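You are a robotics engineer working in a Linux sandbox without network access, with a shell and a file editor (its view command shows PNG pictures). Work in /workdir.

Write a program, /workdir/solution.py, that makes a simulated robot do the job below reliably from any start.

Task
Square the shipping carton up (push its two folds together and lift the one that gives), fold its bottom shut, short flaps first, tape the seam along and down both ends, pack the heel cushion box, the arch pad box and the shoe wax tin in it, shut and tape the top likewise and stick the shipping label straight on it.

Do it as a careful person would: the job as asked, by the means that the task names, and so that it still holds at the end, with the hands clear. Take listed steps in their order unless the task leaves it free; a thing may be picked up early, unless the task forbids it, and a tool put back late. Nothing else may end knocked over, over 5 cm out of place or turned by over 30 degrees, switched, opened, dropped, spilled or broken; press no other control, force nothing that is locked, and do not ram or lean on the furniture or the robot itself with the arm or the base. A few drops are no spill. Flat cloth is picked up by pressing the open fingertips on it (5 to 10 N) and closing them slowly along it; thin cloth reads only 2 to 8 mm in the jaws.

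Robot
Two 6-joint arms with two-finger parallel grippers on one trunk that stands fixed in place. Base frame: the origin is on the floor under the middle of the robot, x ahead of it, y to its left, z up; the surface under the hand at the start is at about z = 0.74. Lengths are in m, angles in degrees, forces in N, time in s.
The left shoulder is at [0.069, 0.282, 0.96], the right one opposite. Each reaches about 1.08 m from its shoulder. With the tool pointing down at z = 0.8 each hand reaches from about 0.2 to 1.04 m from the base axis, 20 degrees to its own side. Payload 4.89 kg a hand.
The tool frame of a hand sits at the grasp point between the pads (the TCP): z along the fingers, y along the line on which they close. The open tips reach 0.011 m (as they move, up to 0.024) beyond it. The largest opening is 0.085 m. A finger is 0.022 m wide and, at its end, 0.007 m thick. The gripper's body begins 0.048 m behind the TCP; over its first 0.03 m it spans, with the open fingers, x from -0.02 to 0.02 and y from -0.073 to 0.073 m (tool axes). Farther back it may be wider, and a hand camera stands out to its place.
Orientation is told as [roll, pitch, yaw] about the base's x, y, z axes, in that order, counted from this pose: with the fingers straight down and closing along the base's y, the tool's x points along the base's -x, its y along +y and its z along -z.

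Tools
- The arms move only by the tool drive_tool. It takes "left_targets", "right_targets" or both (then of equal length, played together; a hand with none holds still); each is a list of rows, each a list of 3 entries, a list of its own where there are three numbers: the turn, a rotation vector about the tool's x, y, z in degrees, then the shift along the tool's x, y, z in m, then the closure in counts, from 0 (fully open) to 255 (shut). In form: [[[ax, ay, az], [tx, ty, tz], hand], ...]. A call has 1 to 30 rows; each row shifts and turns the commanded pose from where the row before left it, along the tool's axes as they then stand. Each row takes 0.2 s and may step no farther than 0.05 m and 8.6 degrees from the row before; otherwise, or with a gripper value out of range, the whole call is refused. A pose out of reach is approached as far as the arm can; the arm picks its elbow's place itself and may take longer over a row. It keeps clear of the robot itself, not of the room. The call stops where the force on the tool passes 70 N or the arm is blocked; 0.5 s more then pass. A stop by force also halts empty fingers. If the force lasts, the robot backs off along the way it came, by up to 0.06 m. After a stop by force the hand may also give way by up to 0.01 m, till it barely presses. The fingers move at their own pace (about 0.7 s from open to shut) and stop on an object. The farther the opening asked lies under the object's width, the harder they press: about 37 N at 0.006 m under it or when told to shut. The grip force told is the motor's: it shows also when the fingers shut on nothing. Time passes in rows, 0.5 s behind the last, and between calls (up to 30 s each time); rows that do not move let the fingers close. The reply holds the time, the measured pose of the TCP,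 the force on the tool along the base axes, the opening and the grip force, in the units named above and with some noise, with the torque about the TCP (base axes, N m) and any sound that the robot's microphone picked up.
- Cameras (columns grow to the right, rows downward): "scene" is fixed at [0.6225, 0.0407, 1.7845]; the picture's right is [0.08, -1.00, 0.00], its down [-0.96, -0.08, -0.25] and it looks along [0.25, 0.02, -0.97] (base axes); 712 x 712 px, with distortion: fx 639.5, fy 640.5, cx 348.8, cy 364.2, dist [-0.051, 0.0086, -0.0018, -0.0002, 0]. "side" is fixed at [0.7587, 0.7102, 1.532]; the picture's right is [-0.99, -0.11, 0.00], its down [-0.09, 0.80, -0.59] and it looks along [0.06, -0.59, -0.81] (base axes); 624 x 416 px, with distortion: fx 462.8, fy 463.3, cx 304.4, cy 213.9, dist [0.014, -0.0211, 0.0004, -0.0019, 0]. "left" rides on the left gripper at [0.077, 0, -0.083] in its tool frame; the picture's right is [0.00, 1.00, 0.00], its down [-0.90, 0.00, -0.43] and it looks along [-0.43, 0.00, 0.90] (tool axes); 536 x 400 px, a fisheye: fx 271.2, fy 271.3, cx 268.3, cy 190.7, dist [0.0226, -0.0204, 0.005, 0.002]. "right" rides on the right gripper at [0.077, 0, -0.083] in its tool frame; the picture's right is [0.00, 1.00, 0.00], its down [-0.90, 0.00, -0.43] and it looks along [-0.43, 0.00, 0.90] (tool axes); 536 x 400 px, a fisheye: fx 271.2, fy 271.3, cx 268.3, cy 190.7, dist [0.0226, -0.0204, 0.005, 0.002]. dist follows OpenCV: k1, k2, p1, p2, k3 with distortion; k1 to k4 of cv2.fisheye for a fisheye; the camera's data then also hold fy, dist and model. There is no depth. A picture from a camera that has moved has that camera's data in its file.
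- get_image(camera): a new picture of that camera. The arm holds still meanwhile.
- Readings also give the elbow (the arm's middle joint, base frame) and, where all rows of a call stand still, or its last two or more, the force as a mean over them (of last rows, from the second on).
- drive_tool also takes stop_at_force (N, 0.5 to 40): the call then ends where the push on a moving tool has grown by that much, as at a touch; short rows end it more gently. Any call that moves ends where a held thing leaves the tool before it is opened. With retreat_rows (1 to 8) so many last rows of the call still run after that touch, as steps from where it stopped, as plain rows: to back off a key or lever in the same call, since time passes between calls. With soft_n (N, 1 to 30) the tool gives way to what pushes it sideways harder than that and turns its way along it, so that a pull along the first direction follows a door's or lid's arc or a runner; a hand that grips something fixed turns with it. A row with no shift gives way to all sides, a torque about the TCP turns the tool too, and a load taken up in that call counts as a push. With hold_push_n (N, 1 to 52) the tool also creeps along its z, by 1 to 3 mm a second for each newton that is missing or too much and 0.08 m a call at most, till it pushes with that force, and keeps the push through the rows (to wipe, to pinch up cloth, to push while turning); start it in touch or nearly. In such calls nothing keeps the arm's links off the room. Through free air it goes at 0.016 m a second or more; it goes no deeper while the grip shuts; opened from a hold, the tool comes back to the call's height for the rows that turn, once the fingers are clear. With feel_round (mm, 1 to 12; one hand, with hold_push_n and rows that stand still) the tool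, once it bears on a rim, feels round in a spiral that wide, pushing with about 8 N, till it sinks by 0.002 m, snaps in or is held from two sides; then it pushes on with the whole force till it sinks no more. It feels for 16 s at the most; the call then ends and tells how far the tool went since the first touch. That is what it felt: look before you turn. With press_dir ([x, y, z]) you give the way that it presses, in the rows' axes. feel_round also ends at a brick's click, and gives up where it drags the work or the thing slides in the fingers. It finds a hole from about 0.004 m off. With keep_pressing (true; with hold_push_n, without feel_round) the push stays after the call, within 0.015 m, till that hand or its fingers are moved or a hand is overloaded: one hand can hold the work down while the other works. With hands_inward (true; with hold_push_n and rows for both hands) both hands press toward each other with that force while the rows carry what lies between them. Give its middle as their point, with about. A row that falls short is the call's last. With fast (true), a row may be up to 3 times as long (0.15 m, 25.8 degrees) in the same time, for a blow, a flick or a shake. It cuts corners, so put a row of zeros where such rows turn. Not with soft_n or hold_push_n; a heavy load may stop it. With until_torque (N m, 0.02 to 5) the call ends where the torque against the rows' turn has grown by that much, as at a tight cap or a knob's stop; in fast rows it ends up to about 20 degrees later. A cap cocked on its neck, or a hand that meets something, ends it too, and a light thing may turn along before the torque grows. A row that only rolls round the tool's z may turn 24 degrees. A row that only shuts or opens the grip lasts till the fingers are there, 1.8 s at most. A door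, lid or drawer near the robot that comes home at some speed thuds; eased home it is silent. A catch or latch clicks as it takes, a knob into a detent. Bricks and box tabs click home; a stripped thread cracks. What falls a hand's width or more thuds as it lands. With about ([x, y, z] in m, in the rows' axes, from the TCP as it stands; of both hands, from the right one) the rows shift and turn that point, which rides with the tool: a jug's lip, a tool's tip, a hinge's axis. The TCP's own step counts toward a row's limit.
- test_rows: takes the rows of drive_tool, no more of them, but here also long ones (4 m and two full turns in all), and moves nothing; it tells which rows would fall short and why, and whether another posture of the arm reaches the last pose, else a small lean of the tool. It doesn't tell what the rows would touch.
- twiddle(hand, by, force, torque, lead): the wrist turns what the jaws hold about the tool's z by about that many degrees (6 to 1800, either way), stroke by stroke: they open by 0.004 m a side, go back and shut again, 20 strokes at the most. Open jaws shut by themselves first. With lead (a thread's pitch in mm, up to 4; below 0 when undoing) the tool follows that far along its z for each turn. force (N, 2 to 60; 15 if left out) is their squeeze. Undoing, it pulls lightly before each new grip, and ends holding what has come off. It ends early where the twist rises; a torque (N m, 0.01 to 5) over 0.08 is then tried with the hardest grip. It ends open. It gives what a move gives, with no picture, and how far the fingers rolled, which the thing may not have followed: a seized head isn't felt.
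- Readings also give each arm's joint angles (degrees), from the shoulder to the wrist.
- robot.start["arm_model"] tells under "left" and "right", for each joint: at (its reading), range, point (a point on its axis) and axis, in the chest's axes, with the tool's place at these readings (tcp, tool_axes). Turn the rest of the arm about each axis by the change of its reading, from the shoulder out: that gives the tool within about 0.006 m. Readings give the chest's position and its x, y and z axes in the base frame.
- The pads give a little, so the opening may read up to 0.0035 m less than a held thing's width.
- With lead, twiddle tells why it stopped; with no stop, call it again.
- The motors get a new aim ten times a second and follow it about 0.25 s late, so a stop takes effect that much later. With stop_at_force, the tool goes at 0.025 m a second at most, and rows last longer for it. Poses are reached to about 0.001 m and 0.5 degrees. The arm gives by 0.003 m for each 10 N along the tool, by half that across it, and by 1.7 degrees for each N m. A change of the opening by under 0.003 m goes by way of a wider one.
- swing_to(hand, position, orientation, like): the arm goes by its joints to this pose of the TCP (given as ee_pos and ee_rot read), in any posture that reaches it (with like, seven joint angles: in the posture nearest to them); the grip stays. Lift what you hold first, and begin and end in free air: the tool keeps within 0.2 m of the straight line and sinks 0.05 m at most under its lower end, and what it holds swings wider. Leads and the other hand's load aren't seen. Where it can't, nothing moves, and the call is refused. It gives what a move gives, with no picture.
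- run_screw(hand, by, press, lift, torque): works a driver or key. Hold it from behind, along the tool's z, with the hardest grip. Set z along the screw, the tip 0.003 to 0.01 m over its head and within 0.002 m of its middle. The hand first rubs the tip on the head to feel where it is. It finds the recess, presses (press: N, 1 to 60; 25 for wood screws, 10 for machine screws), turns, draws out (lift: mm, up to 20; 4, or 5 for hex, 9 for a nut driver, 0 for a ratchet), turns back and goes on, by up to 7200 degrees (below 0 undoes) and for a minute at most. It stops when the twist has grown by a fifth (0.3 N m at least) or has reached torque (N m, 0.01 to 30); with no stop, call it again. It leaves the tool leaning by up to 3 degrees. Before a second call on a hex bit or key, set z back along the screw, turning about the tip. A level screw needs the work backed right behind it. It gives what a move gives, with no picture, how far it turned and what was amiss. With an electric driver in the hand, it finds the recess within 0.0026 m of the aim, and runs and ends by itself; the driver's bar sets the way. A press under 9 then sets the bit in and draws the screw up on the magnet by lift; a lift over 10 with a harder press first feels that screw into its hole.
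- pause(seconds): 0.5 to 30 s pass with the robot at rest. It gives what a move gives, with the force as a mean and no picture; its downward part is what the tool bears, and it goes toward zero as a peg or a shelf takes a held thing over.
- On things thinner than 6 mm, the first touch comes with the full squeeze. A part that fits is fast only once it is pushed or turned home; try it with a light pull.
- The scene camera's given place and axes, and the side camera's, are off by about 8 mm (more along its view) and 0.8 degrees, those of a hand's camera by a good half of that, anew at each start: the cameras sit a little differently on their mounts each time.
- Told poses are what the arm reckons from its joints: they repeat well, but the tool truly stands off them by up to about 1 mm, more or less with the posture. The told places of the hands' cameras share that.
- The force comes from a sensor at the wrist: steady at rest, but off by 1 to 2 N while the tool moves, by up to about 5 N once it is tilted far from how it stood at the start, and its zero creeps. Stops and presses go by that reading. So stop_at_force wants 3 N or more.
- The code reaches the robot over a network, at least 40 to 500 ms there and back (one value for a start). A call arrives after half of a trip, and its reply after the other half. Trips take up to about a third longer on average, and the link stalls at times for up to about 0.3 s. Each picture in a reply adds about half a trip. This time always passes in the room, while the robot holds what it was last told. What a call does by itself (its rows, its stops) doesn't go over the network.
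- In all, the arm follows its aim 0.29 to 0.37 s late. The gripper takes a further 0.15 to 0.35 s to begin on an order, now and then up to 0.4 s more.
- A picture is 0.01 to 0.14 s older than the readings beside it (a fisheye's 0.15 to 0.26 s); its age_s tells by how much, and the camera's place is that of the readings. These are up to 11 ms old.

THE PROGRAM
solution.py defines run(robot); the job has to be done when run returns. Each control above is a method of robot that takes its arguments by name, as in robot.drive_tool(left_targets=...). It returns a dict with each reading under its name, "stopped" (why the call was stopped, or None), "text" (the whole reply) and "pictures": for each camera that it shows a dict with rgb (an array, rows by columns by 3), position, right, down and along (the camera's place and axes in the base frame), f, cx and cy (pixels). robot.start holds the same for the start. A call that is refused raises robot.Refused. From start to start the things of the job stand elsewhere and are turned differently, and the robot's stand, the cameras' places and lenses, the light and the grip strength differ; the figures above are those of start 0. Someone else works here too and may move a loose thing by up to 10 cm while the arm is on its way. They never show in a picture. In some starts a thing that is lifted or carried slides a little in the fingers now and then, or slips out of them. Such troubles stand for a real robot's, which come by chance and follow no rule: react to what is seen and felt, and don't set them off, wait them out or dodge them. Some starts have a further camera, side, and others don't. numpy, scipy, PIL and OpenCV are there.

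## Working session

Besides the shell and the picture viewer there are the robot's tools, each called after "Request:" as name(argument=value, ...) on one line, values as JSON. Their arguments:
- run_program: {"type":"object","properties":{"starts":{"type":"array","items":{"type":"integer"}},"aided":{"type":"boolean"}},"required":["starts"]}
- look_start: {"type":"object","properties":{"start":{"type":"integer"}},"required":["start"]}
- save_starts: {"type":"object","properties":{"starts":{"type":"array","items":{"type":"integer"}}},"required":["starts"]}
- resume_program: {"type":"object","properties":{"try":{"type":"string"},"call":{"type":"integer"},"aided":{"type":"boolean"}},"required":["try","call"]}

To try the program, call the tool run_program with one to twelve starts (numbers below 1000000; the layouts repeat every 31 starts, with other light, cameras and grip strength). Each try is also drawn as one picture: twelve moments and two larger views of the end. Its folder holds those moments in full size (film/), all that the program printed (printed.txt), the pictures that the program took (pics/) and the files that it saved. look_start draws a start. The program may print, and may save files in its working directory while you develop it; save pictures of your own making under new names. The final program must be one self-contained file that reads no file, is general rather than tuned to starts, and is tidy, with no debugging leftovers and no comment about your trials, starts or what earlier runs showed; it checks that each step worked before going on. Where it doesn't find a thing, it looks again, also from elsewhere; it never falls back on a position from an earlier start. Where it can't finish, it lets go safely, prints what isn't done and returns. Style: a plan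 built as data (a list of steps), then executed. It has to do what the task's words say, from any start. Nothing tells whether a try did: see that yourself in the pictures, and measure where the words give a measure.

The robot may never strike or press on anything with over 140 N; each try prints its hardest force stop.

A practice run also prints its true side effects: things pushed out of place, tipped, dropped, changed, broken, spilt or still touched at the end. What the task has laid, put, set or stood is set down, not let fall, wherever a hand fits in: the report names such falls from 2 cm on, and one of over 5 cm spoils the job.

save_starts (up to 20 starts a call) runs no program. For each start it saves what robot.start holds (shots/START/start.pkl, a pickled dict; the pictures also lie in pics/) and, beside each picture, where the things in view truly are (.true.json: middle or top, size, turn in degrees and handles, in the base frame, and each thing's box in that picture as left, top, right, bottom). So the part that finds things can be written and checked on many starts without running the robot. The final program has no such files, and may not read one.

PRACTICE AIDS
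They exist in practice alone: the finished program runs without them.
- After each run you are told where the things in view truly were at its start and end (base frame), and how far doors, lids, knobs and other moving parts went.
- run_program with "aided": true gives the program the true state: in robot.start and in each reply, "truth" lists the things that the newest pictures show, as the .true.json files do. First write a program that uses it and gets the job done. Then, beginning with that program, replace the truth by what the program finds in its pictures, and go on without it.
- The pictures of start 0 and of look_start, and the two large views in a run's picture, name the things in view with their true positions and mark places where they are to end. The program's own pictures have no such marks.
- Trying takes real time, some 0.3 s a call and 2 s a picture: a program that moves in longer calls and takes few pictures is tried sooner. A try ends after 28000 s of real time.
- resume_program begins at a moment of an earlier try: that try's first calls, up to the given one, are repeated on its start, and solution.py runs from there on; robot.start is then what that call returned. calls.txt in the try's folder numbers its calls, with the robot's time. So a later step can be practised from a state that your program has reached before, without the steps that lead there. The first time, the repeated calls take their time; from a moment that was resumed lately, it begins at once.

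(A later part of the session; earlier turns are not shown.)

```bash
cd /workdir; ls; wc -l dev/*.py; cat runs/062_start257/log.txt | grep -v SYNC | head -60
```

```text
__pycache__
bak
dev
pics
runs
shots
solution.py
start0
tools
v
   458 dev/core.py
   167 dev/dbg.py
    39 dev/dbg_old.py
    19 dev/e1.py
    29 dev/e10.py
    15 dev/e11.py
    25 dev/e12.py
    31 dev/e13.py
    19 dev/e2.py
    28 dev/e3.py
    27 dev/e4.py
    42 dev/e5.py
    34 dev/e6.py
    38 dev/e7.py
    34 dev/e8.py
     7 dev/e9.py
   858 dev/job.py
    47 dev/kin.py
    96 dev/lib0.py
    44 dev/ops.py
    21 dev/s1.py
   197 dev/scene.py
   566 dev/sight.py
    13 dev/stray.py
    12 dev/tp.py
    21 dev/tumble.py
    33 dev/x1.py
  2920 total
== step 8 tape the bottom after call 146 rss 94
FAILURE there is no room for the arms [('tape', 1806), ('take_gun', 1767), ('draw_gun_out', 1724), ('slide_gun', 1707), ('choose', 2203), ('choose', 367), ('require', 2200), ('require', 26)]
PRINT Trouble while trying to tape the bottom: there is no room for the arms.
148 288.6 recover:2008/tr/fi[1] |l 676 95 1149 F0.4 -0.5 0.4 o85.3 |r 716 -213 1149 F1.3 -0.4 -0.6 o85.3
   loc#0 carton 730.5 -54.6 50.5 89.6 87.0 52.6 90.0 | sh 0.89 fm 152 n 604 fits 4 cpu 0.8
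== step 8 tape the bottom after call 152 rss 156
153 295.1 slide_gun:1709/tr/ap[12] |r 1006 -240 886 F0.9 -1.1 0.4 o60.1
157 300.6 slide_gun:1710[2] |r 1007 -242 816 F0.9 -1.6 2.1 o60.1 STOP in row 2 (right hand): the force on the tool changed
158 301.8 slide_gun:1712[2] |r 1007 -242 816 F2.6 0.7 6.9 o60.3
159 305.3 slide_gun:1713[9] |r 956 -287 816 F1.4 2.3 6.3 o61.1
160 306.5 slide_gun:1714[2] |r 956 -289 892 F1.2 -0.4 0.1 o60.1
161 308.9 slide_gun:1715/tr/fi[6] |r 872 -300 1047 F1.3 -0.3 -0.2 o85.3
   loc#2 tape gun 1020.4 -148.4 104.4 0.0 | sh 0.94 fm 33 n 136 fits 2 cpu 0.1
165 313.0 slide_gun:1709/tr/ap[6] |r 982 -267 885 F0.9 -0.4 0.2 o60.1
169 318.5 slide_gun:1710[2] |r 983 -268 815 F0.6 -0.7 2.0 o60.3 STOP in row 2 (right hand): the force on the tool changed
170 319.6 slide_gun:1712[2] |r 983 -268 815 F0.3 -1.1 6.9 o60.3
171 323.2 slide_gun:1713[9] |r 932 -314 815 F1.6 2.6 5.4 o61.1
172 324.4 slide_gun:1714[2] |r 931 -316 890 F0.9 -0.2 0.2 o60.1
173 326.9 slide_gun:1715/tr/fi[7] |r 843 -325 1047 F1.1 -0.6 -0.4 o85.3
   loc#4 tape gun 984.9 -174.3 108.4 0.0 | sh 0.99 fm 36 n 141 fits 2 cpu 0.1
177 331.2 slide_gun:1709/tr/ap[6] |r 954 -295 886 F0.8 -0.6 0.4 o60.1
181 336.6 slide_gun:1710[2] |r 955 -296 815 F0.7 -0.6 1.9 o60.3 STOP in row 2 (right hand): the force on the tool changed
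182 337.8 slide_gun:1712[2] |r 956 -295 815 F-2.4 -0.8 7.1 o60.8
183 341.4 slide_gun:1713[9] |r 906 -341 815 F1.9 3.5 6.4 o61.6
184 342.6 slide_gun:1714[2] |r 906 -343 891 F0.7 -0.2 -0.2 o60.3
185 345.1 slide_gun:1715/tr/fi[7] |r 818 -351 1047 F1.3 -0.4 -0.5 o85.3
   loc#6 tape gun 961.0 -206.1 107.4 0.0 | sh 0.92 fm 31 n 141 fits 2 cpu 0.1
189 349.5 slide_gun:1709/tr/ap[6] |r 934 -326 884 F0.2 0.3 0.1 o60.3
193 355.0 slide_gun:1710[2] |r 935 -327 813 F0.2 0.0 1.2 o60.3 STOP in row 2 (right hand): the force on the tool changed
194 356.1 slide_gun:1712[2] |r 935 -327 813 F1.3 1.3 6.2 o61.1
195 360.7 slide_gun:1713[9] |r 884 -376 813 F1.7 0.1 5.4 o60.3
196 361.8 slide_gun:1714[2] |r 884 -378 831 F0.9 -1.2 -0.8 o63.7 STOP in row 2 (right hand): the held thing left the tool;
197 363.6 slide_gun:1714[2] |l 675 96 1151 F0.6 -1.2 1.1 o85.3 |r 882 -375 890 F0.1 -0.4 -0.4 o60.3
198 366.3 slide_gun:1715/tr/fi[7] |r 790 -383 1048 F1.5 -0.3 0.0 o85.3
   loc#8 tape gun 948.7 -255.0 95.7 0.0 | sh 0.99 fm 36 n 140 fits 8 cpu 1.1
      choose [0.055, 0] 0.019
202 374.1 seize:1609/tr/ap[18] |r 932 -454 847 F0.0 0.0 -0.4 o55.1
   loc#9 tape gun 950.9 -257.4 95.1 0.0 | sh 0.95 fm 24 n 111 fits 1 cpu 0.1
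206 379.9 seize:1611[3] |r 930 -434 769 F1.0 -1.2 0.0 o55.1
207 381.7 seize:1613/gr[1] |r 931 -433 770 F0.2 -0.2 2.4 o22.1
208 383.5 take:1629[4] |r 921 -433 839 F0.1 0.3 -4.4 o22.1 T-0.26 -0.10 -0.02 g23
   HELD#10 tape gun 2.4 0.0 0.6 -1.6 share 1.00 firm 5 seen 19
211 386.8 tape:1807/tr/ap[5] |l 681 -14 1059 F-0.1 -0.6 1.1 o85.3
   loc#11 carton 730.3 -55.5 50.8 89.6 87.0 52.6 90.0 | sh 0.89 fm 87 n 352 fits 1 cpu 0.1
215 391.7 tape:1809[9] |l 679 -14 953 F-1.0 -0.5 18.4 o64.5
216 397.4 tape:1813/tr[23] |r 894 -190 1059 F1.9 -0.2 -5.7 o22.1 T0.21 -0.09 0.36 g23
   HELD#12 tape gun 1.1 0.2 2.2 -1.5 share 1.00 firm 3 seen 20
219 400.3 tape:1815[4] |r 883 -183 1057 F2.3 -0.2 -5.5 o22.1 T0.22 -0.04 0.39 g23
220 401.9 tape:1821[4] |r 874 -176 1057 F3.4 -1.0 -5.3 o22.1 T0.04 -0.16 0.38 g23
221 403.3 tape:1821[3] |r 872 -174 1058 F5.1 -2.0 -5.0 o22.1 T-0.21 -0.43 0.33 g23
222 404.7 tape:1821[3] |r 870 -172 1058 F5.0 -2.6 -5.5 o22.4 T-0.30 -0.49 0.31 g23 heard: rip
223 406.1 tape:1821[3] |r 868 -171 1058 F5.7 -2.8 -5.5 o22.4 T-0.22 -0.57 0.36 g23
224 407.5 tape:1821[3] |r 867 -170 1058 F5.7 -2.4 -5.0 o22.9 T-0.28 -0.56 0.28 g23
225 409.5 tape:1825[6] |r 870 -173 1082 F3.6 -0.9 -5.9 o22.4 T0.06 -0.26 0.34 g23
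226 414.5 tape:1827[21] |r 801 -117 1124 F3.9 -0.5 7.5 o22.1 T0.16 -0.18 0.35 g23 heard: rip
227 417.3 tape:1829[10] |r 735 -62 1124 F3.3 -0.4 2.7 o22.1 T0.11 -0.25 0.35 g23 heard: rip
228 419.2 tape:1834[2] |l 652 8 982 F0.6 -0.5 0.8 o85.3
229 422.9 tape:1835/tr[13] |l 777 4 989 F0.3 -0.5 0.2 o0.0 heard: rip
230 424.7 tape:1837[5] |l 777 4 959 F-0.9 -0.2 11.7 o0.0
231 426.1 tape:1838[3] |l 777 4 959 F-1.3 -0.4 16.1 o0.0
```

```bash
cd /workdir; cat dev/core.py
```

```text
import re
from collections import Counter, defaultdict, namedtuple
from contextlib import suppress
from copy import copy
from itertools import product

import cv2
import numpy as np
from scipy.optimize import least_squares
from scipy.spatial.transform import Rotation

X, Y, Z = np.eye(3)
EYE = np.eye(3)
HANDS = ('left', 'right')
SIDE, OTHER = {'left': 1, 'right': -1}, {'left': 'right', 'right': 'left'}
TABLE = 0.74
OPEN = 0.085


class Failure(Exception):
    """A step did not work."""


def require(condition, complaint):
    if not condition:
        raise Failure(complaint)


# ---------------------------------------------------------------- geometry

def vec(*a):
    return np.array(a, float)


def unit(v):
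    return np.asarray(v, float) / np.linalg.norm(v)


def cosd(a):
    return np.cos(np.radians(a))


def sind(a):
    return np.sin(np.radians(a))


def wrap(a, period=360):
    return (a + period / 2) % period - period / 2


def rot(axis, deg):
    return Rotation.from_rotvec(unit(axis) * np.radians(deg)).as_matrix()


def turn_between(a, b):
    """Rotation vector (degrees, in a's axes) that takes a to b."""
    return np.degrees(Rotation.from_matrix(a.T @ b).as_rotvec())


def yawed(deg):
    c, s = cosd(deg), sind(deg)
    return np.array([[c, -s, 0], [s, c, 0], [0, 0, 1]])


def frame(z, x):
    z = unit(z)
    x = unit(x - z * (x @ z))
    return np.column_stack([x, np.cross(z, x), z])


DOWN = np.diag([-1., 1., -1.])


def tip_length(opening):
    """How far the fingertips reach beyond the grasp point."""
    return 0.024 - 0.057 * (1 - np.sqrt(1 - ((opening / 2 - 0.005) / 0.057) ** 2))


class Pose:
    """Place, axes and finger opening of a hand."""

    def __init__(self, p, R, o):
        self.p, self.R, self.o = np.asarray(p, float), R, o

    @staticmethod
    def tip(point, R, o=0.0):
        return Pose(point - R[:, 2] * tip_length(o), R, o)

    def __add__(self, shift):
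        return Pose(self.p + shift, self.R, self.o)

    def __sub__(self, shift):
        return self + -shift

    def opened(self, o):
        return Pose(self.p, self.R, o)

    def back(self, distance):
        return self - distance * self.R[:, 2]

    def placed(self, origin, Q):
        return Pose(origin + Q @ self.p, Q @ self.R, self.o)

    def inverse(self):
        """Origin and axes of the outer frame as seen from the hand."""
        return -self.p @ self.R, self.R.T


# -------------------------------------------------------------- kinematics

SHOULDER = vec(0.06, -0.42, 0.96)
UPPER, FORE, OFFSET, WRIST, TOOL = 0.425, 0.392, 0.134, 0.1, 0.242
LOW = vec(-100, -80, 13, -50, 14, -171)
HIGH = vec(100, 105, 155, 268, 166, 171)


def mirror(hand):
    return vec(1, -SIDE[hand] * 1., 1)


def joints(hand, pose):
    """Joint angles for a pose; out of reach, they leave their working range."""
    m = mirror(hand)
    x, z = pose.R[:, 0] * m, pose.R[:, 2] * m
    d = pose.p * m - TOOL * z - SHOULDER
    q1 = np.arctan2(d[1], d[0]) - np.arcsin(min(1, OFFSET / np.hypot(d[0], d[1])))
    a, n = vec(np.cos(q1), np.sin(q1), 0), vec(-np.sin(q1), np.cos(q1), 0)
    q5 = np.arccos(np.clip(z @ n, -1, 1))
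    e = np.cross(z, n) / (np.sin(q5) + 1e-9)
    u, v = (d - WRIST * e) @ a, d[2] - WRIST * e[2]
    q3 = np.arccos(np.clip((u * u + v * v - UPPER ** 2 - FORE ** 2) / (2 * UPPER * FORE), -1, 1))
    q2 = np.arctan2(u, v) - np.arctan2(FORE * np.sin(q3), UPPER + FORE * np.cos(q3))
    q4 = (np.degrees(q2 + q3 - np.arctan2(e @ a, e[2])) + 166) % 360 - 76
    q6 = np.arctan2(np.cross(x, e) @ z, -e @ x)
    return np.degrees([q1, q2, q3, np.radians(q4), q5, q6])


def slack(q):
    """Degrees by which the joints stay inside their working range."""
    return min((q - LOW).min(), (HIGH - q).min())


def chain(hand, q):
    """Tool place, tool axes and the arm's links (ends and radius) at these joint angles."""
    q1, q2, q3, q4, q5, q6 = np.radians(q)
    a, n = vec(np.cos(q1), np.sin(q1), 0), vec(-np.sin(q1), np.cos(q1), 0)
    elbow = SHOULDER + UPPER * (np.sin(q2) * a + np.cos(q2) * Z)
    w1 = elbow + FORE * (np.sin(q2 + q3) * a + np.cos(q2 + q3) * Z)
    phi = q2 + q3 - q4 + np.pi / 2
    e, f = np.sin(phi) * a + np.cos(phi) * Z, np.cos(phi) * a - np.sin(phi) * Z
    w = w1 + OFFSET * n + WRIST * e
    z = np.cos(q5) * n + np.sin(q5) * f
    x = -e * np.cos(q6) + (np.cos(q5) * f - np.sin(q5) * n) * -np.sin(q6)
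    m = mirror(hand)
    ends = np.array([(SHOULDER + 0.138 * n, elbow + 0.138 * n), (elbow + 0.138 * n, elbow - 0.02 * n),
                     (elbow + 0.007 * n, w1 + 0.007 * n), (w1 - 0.02 * n, w1 + OFFSET * n),
                     (w1 + OFFSET * n - 0.02 * e, w), (w - 0.02 * z, w + 0.11 * z)]) * m
    x, z = x * m, z * m
    return w * m + TOOL * z, np.column_stack([x, np.cross(z, x), z]), ends


LINK_BALLS = [(i, t, r) for i, (count, r) in enumerate(
    ((9, .06), (4, .06), (11, .046), (5, .046), (4, .044), (5, .042))) for t in np.linspace(0, 1, count)]
LINK_INDEX, LINK_SHARE, LINK_RADIUS = (np.array(c) for c in zip(*LINK_BALLS))


def balls_along(a, b, r, spacing=1.0):
    a, b = np.array(a, float), np.array(b, float)
    count = int(np.linalg.norm(b - a) / max(r * spacing, 0.008)) + 2
    return np.c_[np.linspace(a, b, count), np.full(count, r)]


def hand_balls(o, known={}):
    """The gripper and its camera as balls (x, y, z, radius) in the tool frame."""
    o = round(o, 3)
    if o not in known:
        t, k = tip_length(o), o / OPEN
        parts = [((0, 0, -0.14), (0, 0, -0.105), 0.0385), ((0, -0.02, -0.082), (0, 0.02, -0.082), 0.02),
                 ((0.084, 0, -0.098), (0.084, 0, -0.098), 0.024), ((0.03, 0, -0.125), (0.08, 0, -0.115), 0.012)]
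        for s in (-1, 1):
            for x in (-0.007, 0.007):
                knee = (x, s * (o / 2 + 0.0257), t - 0.051)
                parts += [((x, s * (o / 2 + 0.0035), t - 0.004), (x, s * (o / 2 + 0.0035), t - 0.036), 0.004),
                          ((x, s * (o / 2 + 0.007), t - 0.035), knee, 0.006),
                          (knee, (x, s * (0.0552 + 0.007 * k), -0.0635 - 0.024 * k ** 1.5), 0.007),
                          ((2 * x, s * (o / 2 + 0.0077), t - 0.0445), (2 * x, s * 0.0132, -0.0775), 0.006)]
        known[o] = np.vstack([balls_along(*part, spacing=1.5) for part in parts])
    return known[o]


def moved_balls(balls, origin, R):
    return np.c_[origin + balls[:, :3] @ R.T, balls[:, 3]]


def arm_balls(hand, q, o, load=None):
    p, R, ends = chain(hand, q)
    links = ends[LINK_INDEX, 0] + (ends[LINK_INDEX, 1] - ends[LINK_INDEX, 0]) * LINK_SHARE[:, None]
    tool = hand_balls(o) if load is None else np.vstack([hand_balls(o), load])
    return np.vstack([np.c_[links, LINK_RADIUS], moved_balls(tool, p, R)])


def ball_gap(a, b):
    square = (a[:, :3] ** 2).sum(1)[:, None] + (b[:, :3] ** 2).sum(1) - 2 * a[:, :3] @ b[:, :3].T
    return (np.sqrt(np.maximum(square, 0)) - a[:, 3:] - b[:, 3]).min()


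class Blocks:
    """The boxes or cylinders that enclose some prisms, each given by the corners of its floor and its lid."""

    def __init__(self, prisms):
        self.R = np.array([frame(high[0] - low[0], low[1] - low[0]) for low, high in prisms])
        local = [corners.reshape(-1, 3) @ R for corners, R in zip(prisms, self.R)]
        low, high = np.array([p.min(0) for p in local]), np.array([p.max(0) for p in local])
        self.middle, self.half = (low + high)[:, None] / 2, (high - low)[:, None] / 2
        self.cylinders = [i for i, corners in enumerate(prisms) if corners.shape[1] > 4]

    def gap(self, balls):
        d = np.abs(balls[:, :3] @ self.R - self.middle)
        for i in self.cylinders:
            d[i, :, 0], d[i, :, 1] = np.hypot(d[i, :, 0], d[i, :, 1]), 0
        d -= self.half
        return (np.sqrt((np.maximum(d, 0) ** 2).sum(2)) + np.minimum(d.max(2), 0) - balls[:, 3]).min()


# ------------------------------------------------------------------ motion

ROW_SHIFT, ROW_TURN, MAX_ROWS = 0.048, 8.4, 30
AXIAL_GIVE, SIDE_GIVE = 0.00035, 0.00044
JOINT_WEIGHT, TOOL_WEIGHT, DETOUR = vec(1.6, 1.6, 1.2, 1, 1, 0.8), 400, vec(15, 15, 18, 25, 25, 30)
PARKED = {hand: Pose(vec(0.62, 0.42 * SIDE[hand], 1.08), DOWN, OPEN) for hand in HANDS}


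def line(a, b, step=ROW_SHIFT, turn=ROW_TURN, count=None):
    """Poses from a (left out) to b."""
    spin = turn_between(a.R, b.R)
    count = count or row_count(a, b, step, turn)
    return [Pose(a.p + (b.p - a.p) * f, a.R @ Rotation.from_rotvec(np.radians(spin * f)).as_matrix(), b.o)
            for f in np.arange(1, count + 1) / count]


def row_count(a, b, step=ROW_SHIFT, turn=ROW_TURN):
    need = max(np.linalg.norm(b.p - a.p) / step, np.linalg.norm(turn_between(a.R, b.R)) / turn)
    return max(1, int(np.ceil(need - 1e-6)))


class Rig:
    """The two arms, with a model of what stands around them."""

    def __init__(self, robot):
        self.robot = robot
        self.reading = robot.start
        self.room, self.sounds = {}, ''
        self.load = dict.fromkeys(HANDS)
        self.aim = {h: self.measured(h) for h in HANDS}
        self.random = np.random.default_rng(1)

    def measured(self, hand):
        angles = Rotation.from_euler('xyz', self.reading[hand + '_ee_rot'], degrees=True)
        return Pose(self.reading[hand + '_ee_pos'], angles.as_matrix() @ DOWN, self.opening(hand))

    def opening(self, hand):
        return float(np.clip(self.reading[hand + '_opening'], 0, OPEN))

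    def force(self, hand):
        return np.array(self.reading[hand + '_contact_force'])

    def torque(self, hand):
        return np.array(self.reading[hand + '_ft_torque'])

    def heard(self, sound):
        return re.search(r'\b%s\b' % sound, self.sounds) is not None

    def pause(self, seconds=0.5):
        self.reading = self.robot.pause(seconds=seconds)

    def settle(self, free_hands):
        """Lets the arms come to rest. A stop leaves their aim a little uncertain; a hand in free air shows it."""
        self.pause()
        for hand in free_hands:
            aim, measured = self.aim[hand], self.measured(hand)
            if row_count(aim, measured, 0.0015, 0.8) > 1:
                self.aim[hand] = measured.opened(aim.o)

    def play(self, tracks, may_stop=False, **options):
        """Drives the hands through their rows of poses; tells whether they got through unstopped."""
        length, first = max(len(t) for t in tracks.values()), 0
        while first < length:
            targets, meant, last = {}, dict(self.aim), min(first + MAX_ROWS, length)
            for hand, track in tracks.items():
                rows, at = [], self.aim[hand]
                for i in range(first, last):
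                    to = track[min(i, len(track) - 1)]
                    rows.append([turn_between(at.R, to.R).round(4).tolist(), (at.R.T @ (to.p - at.p)).round(6).tolist(),
                                 int(np.clip(round(255 * (1 - to.o / OPEN)), 0, 255))])
                    at = to
                targets[hand + '_targets'], meant[hand] = rows, at
            self.reading = self.robot.drive_tool(**targets, **options)
            self.aim.update(meant)
            self.sounds += ''.join(re.findall(r'heard:(.*)', self.reading['text']))
            stopped, short = self.reading['stopped'], 'out of reach' in self.reading['text']
            for hand in HANDS:
                if stopped or hand + ' hand out of reach' in self.reading['text']:
                    self.aim[hand] = self.measured(hand).opened(self.aim[hand].o)
            require(not short, 'a hand fell short of its aim')
            if stopped:
                row = re.search(r'row (\d+) \((left|right) hand\): the held thing left', stopped)
                if row and self.load[row[2]] is None:
                    first = min(first + int(row[1]), length - 1)
                    rest = [{h: tracks[h][min(i, len(tracks[h]) - 1)] if h in tracks else meant[h] for h in HANDS}
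                            for i in range(first, length)]
                    return self.move(*rest, may_stop=may_stop, **options)
                require(may_stop or 'stop_at_force' in options, 'a move was ' + stopped.split(';')[0])
                return False
            first = last
        return True

    def move(self, *stations, step=ROW_SHIFT, turn=ROW_TURN, dwell=0, **options):
        """Straight moves through stations, each a dict of hand: pose."""
        hands = [h for h in HANDS if any(h in s for s in stations)]
        tracks = {h: [self.aim[h]] for h in hands}
        for station in stations:
            pairs = {h: (tracks[h][-1], station.get(h, tracks[h][-1])) for h in hands}
            count = max(row_count(a, b, step, turn) for a, b in pairs.values())
            for h, (a, b) in pairs.items():
                tracks[h] += line(a, b, count=count)
        return self.play({h: t[1:] + t[-1:] * dwell for h, t in tracks.items()}, **options)

    def grip(self, **openings):
        return self.move({h: self.aim[h].opened(o) for h, o in openings.items()}, may_stop=True)

    def bear_down(self, hand, force, idle):
        """Adjusts a hand that presses downward until it does so with about this force."""
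        for _ in range(3):
            missing = force - (self.force(hand) - idle)[2]
            if abs(missing) > 3:
                self.move({hand: self.aim[hand] - Z * np.clip(missing * AXIAL_GIVE, -0.004, 0.004)}, dwell=2)

    def body(self, hand, pose=None):
        pose = pose or self.aim[hand]
        return arm_balls(hand, joints(hand, pose), pose.o, self.load[hand])

    def room_gap(self, balls, ignore=()):
        return min(blocks.gap(balls) for name, blocks in self.room.items() if name not in ignore)

    def leeway(self, stations, ignore=(), floor=-1.0):
        """The least gap at these stations; a degree that a joint has to spare counts as 2 mm."""
        least = 1.0
        for station in stations:
            for hand, pose in station.items():
                least = min(least, slack(joints(hand, pose)) * 0.002)
            if least > floor:
                bodies = [self.body(hand, pose) for hand, pose in station.items()]
                least = min(least, self.room_gap(np.vstack(bodies), ignore), ball_gap(*bodies) if len(bodies) > 1 else 1)
            if least <= floor:
                break
        return least

    def choose(self, options, stations, ignore=(), enough=0.02):
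        """The first option whose stations leave enough leeway, else the one that leaves most."""
        best, most = None, -1.0
        for option in options:
            leeway = self.leeway(stations(option), ignore, most)
            if leeway > most:
                best, most = option, leeway
            if most >= enough:
                break
        require(most > -0.002, 'there is no room for the arms')
        return best

    def travel(self, goals, margin=0.025):
        """Brings hands to their goal poses, clear of the room and of each other; an idle hand makes way if it must."""
        for hand, goal in goals.items():
            require(slack(joints(hand, goal)) > -6, 'a pose is out of reach for the %s hand' % hand)
        idle = [h for h in HANDS if h not in goals and self.load[h] is None and self.room_gap(self.body(h)) > 0.03]
        for order in (list(goals), idle + list(goals)[::-1]):
            where, tracks = dict(self.aim), {}
            for hand in order:
                other, goal = OTHER[hand], goals.get(hand, PARKED[hand])
                way = self.find_way(hand, where[hand], goal, self.body(other, where[other]), margin)
                if way is None:
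                    break
                tracks[hand], where[hand] = way, goal
            else:
                return self.play(self.interleave(tracks, margin))
        raise Failure('no clear way for the arms')

    def interleave(self, tracks, margin):
        """Lets the second hand start as early as it can without meeting the first."""
        if len(tracks) < 2:
            return tracks
        (a, first), (b, second) = tracks.items()
        balls_a, balls_b = [self.body(a, p) for p in first], [self.body(b, p) for p in second]
        least = min(margin, ball_gap(balls_a[-1], balls_b[-1]), ball_gap(self.body(a), self.body(b))) - 0.003
        for wait in range(0, len(first), 3):
            if all(ball_gap(balls_a[min(i + wait, len(first) - 1)], balls_b[min(i, len(second) - 1)]) > least
                   for i in range(max(len(second), len(first) - wait))):
                break
        else:
            wait = len(first)
        return {a: first, b: [self.aim[b]] * wait + second}

    def find_way(self, hand, start, goal, other, margin):
        """Rows of poses from start to goal, found in joint space; None if there is no way."""
        def gaps(q, o):
            balls = arm_balls(hand, q, o, self.load[hand])
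            return np.array([ball_gap(balls, other)] + [blocks.gap(balls) for blocks in self.room.values()])

        def clear(q):
            ease = min(np.abs(q - q0).max(), np.abs(q - q1).max()) * 0.002
            return all((gaps(q, o) >= np.minimum(margin, least + ease)).all() for o in openings)

        def free(a, b):
            count = int(np.abs((b - a) * JOINT_WEIGHT).max() / 2.5) + 2
            shares = np.linspace(0, 1, count)[1:]
            return all(clear(a + (b - a) * f) for f in np.r_[shares[2::4], np.delete(shares, np.s_[2::4])])

        def length(path):
            stops = [np.r_[q * JOINT_WEIGHT, chain(hand, q)[0] * TOOL_WEIGHT] for q in path]
            return np.linalg.norm(np.diff(stops, axis=0), axis=1).sum()

        def halfway(a, b):
            return joints(hand, line(*(Pose(*chain(hand, q)[:2], 0.0) for q in (a, b)), count=2)[0])

        def paths():
            """The plain ways, shortest first, and then detours."""
            pairs = list(product(outs, ins))
            yield from sorted(([q0, a, middle, b, q1] for a, b in pairs for middle in ((a + b) / 2, halfway(a, b))), key=length)
            yield from sorted(([q0, a, self.random.normal((a + b) / 2, DETOUR), b, q1] for a, b in (pairs * 400)[:400]), key=length)

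        def passable(a, middle, b):
            return slack(middle) >= min(0, slack(a), slack(b)) - 1e-6 and clear(middle) and free(a, middle) and free(middle, b)

        def escapes(pose):
            shifts = [Z * 0.04, Z * 0.1, Z * 0.2, Z * 0.3, -0.07 * pose.R[:, 2], -0.14 * pose.R[:, 2] + 0.05 * Z,
                      vec(-0.1, 0, 0.12), vec(-0.15, 0.1 * SIDE[hand], 0.22), vec(0, 0.1 * SIDE[hand], 0.1)]
            found = [joints(hand, pose + s) for s in shifts]
            return [joints(hand, pose)] + [q for q in found if slack(q) > 0]

        q0, q1 = joints(hand, start), joints(hand, goal)
        openings = {start.o, goal.o} if self.load[hand] is None else {self.opening(hand)}
        least = np.min([gaps(q, o) for q in (q0, q1) for o in openings], axis=0) - 0.003
        if least[0] < -0.003:
            return None
        outs = [q for q in escapes(start) if free(q0, q)]
        ins = [q for q in escapes(goal) if free(q, q1)]
        path = next((path for path in paths() if passable(*path[1:4])), None)
        if path is None:
            return None
        rows, last = [], start
        fine = [a + (b - a) * f for a, b in zip(path, path[1:])
                for f in np.linspace(0, 1, int(np.abs((b - a) * JOINT_WEIGHT).max() / 0.7) + 2)[1:]]
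        poses = [Pose(*chain(hand, q)[:2], goal.o) for q in fine[:-1]] + [goal]
        corners = [np.abs(q[None] - np.array(path[1:-1])).max(1).min() < 1e-9 for q in fine]
        for pose, following, corner in zip(poses, poses[1:], corners):
            if row_count(last, following) > 1 or (corner and row_count(last, pose, 0.01, 2) > 1):
                rows.append(pose)
                last = pose
        return rows + line(last, goal)
```

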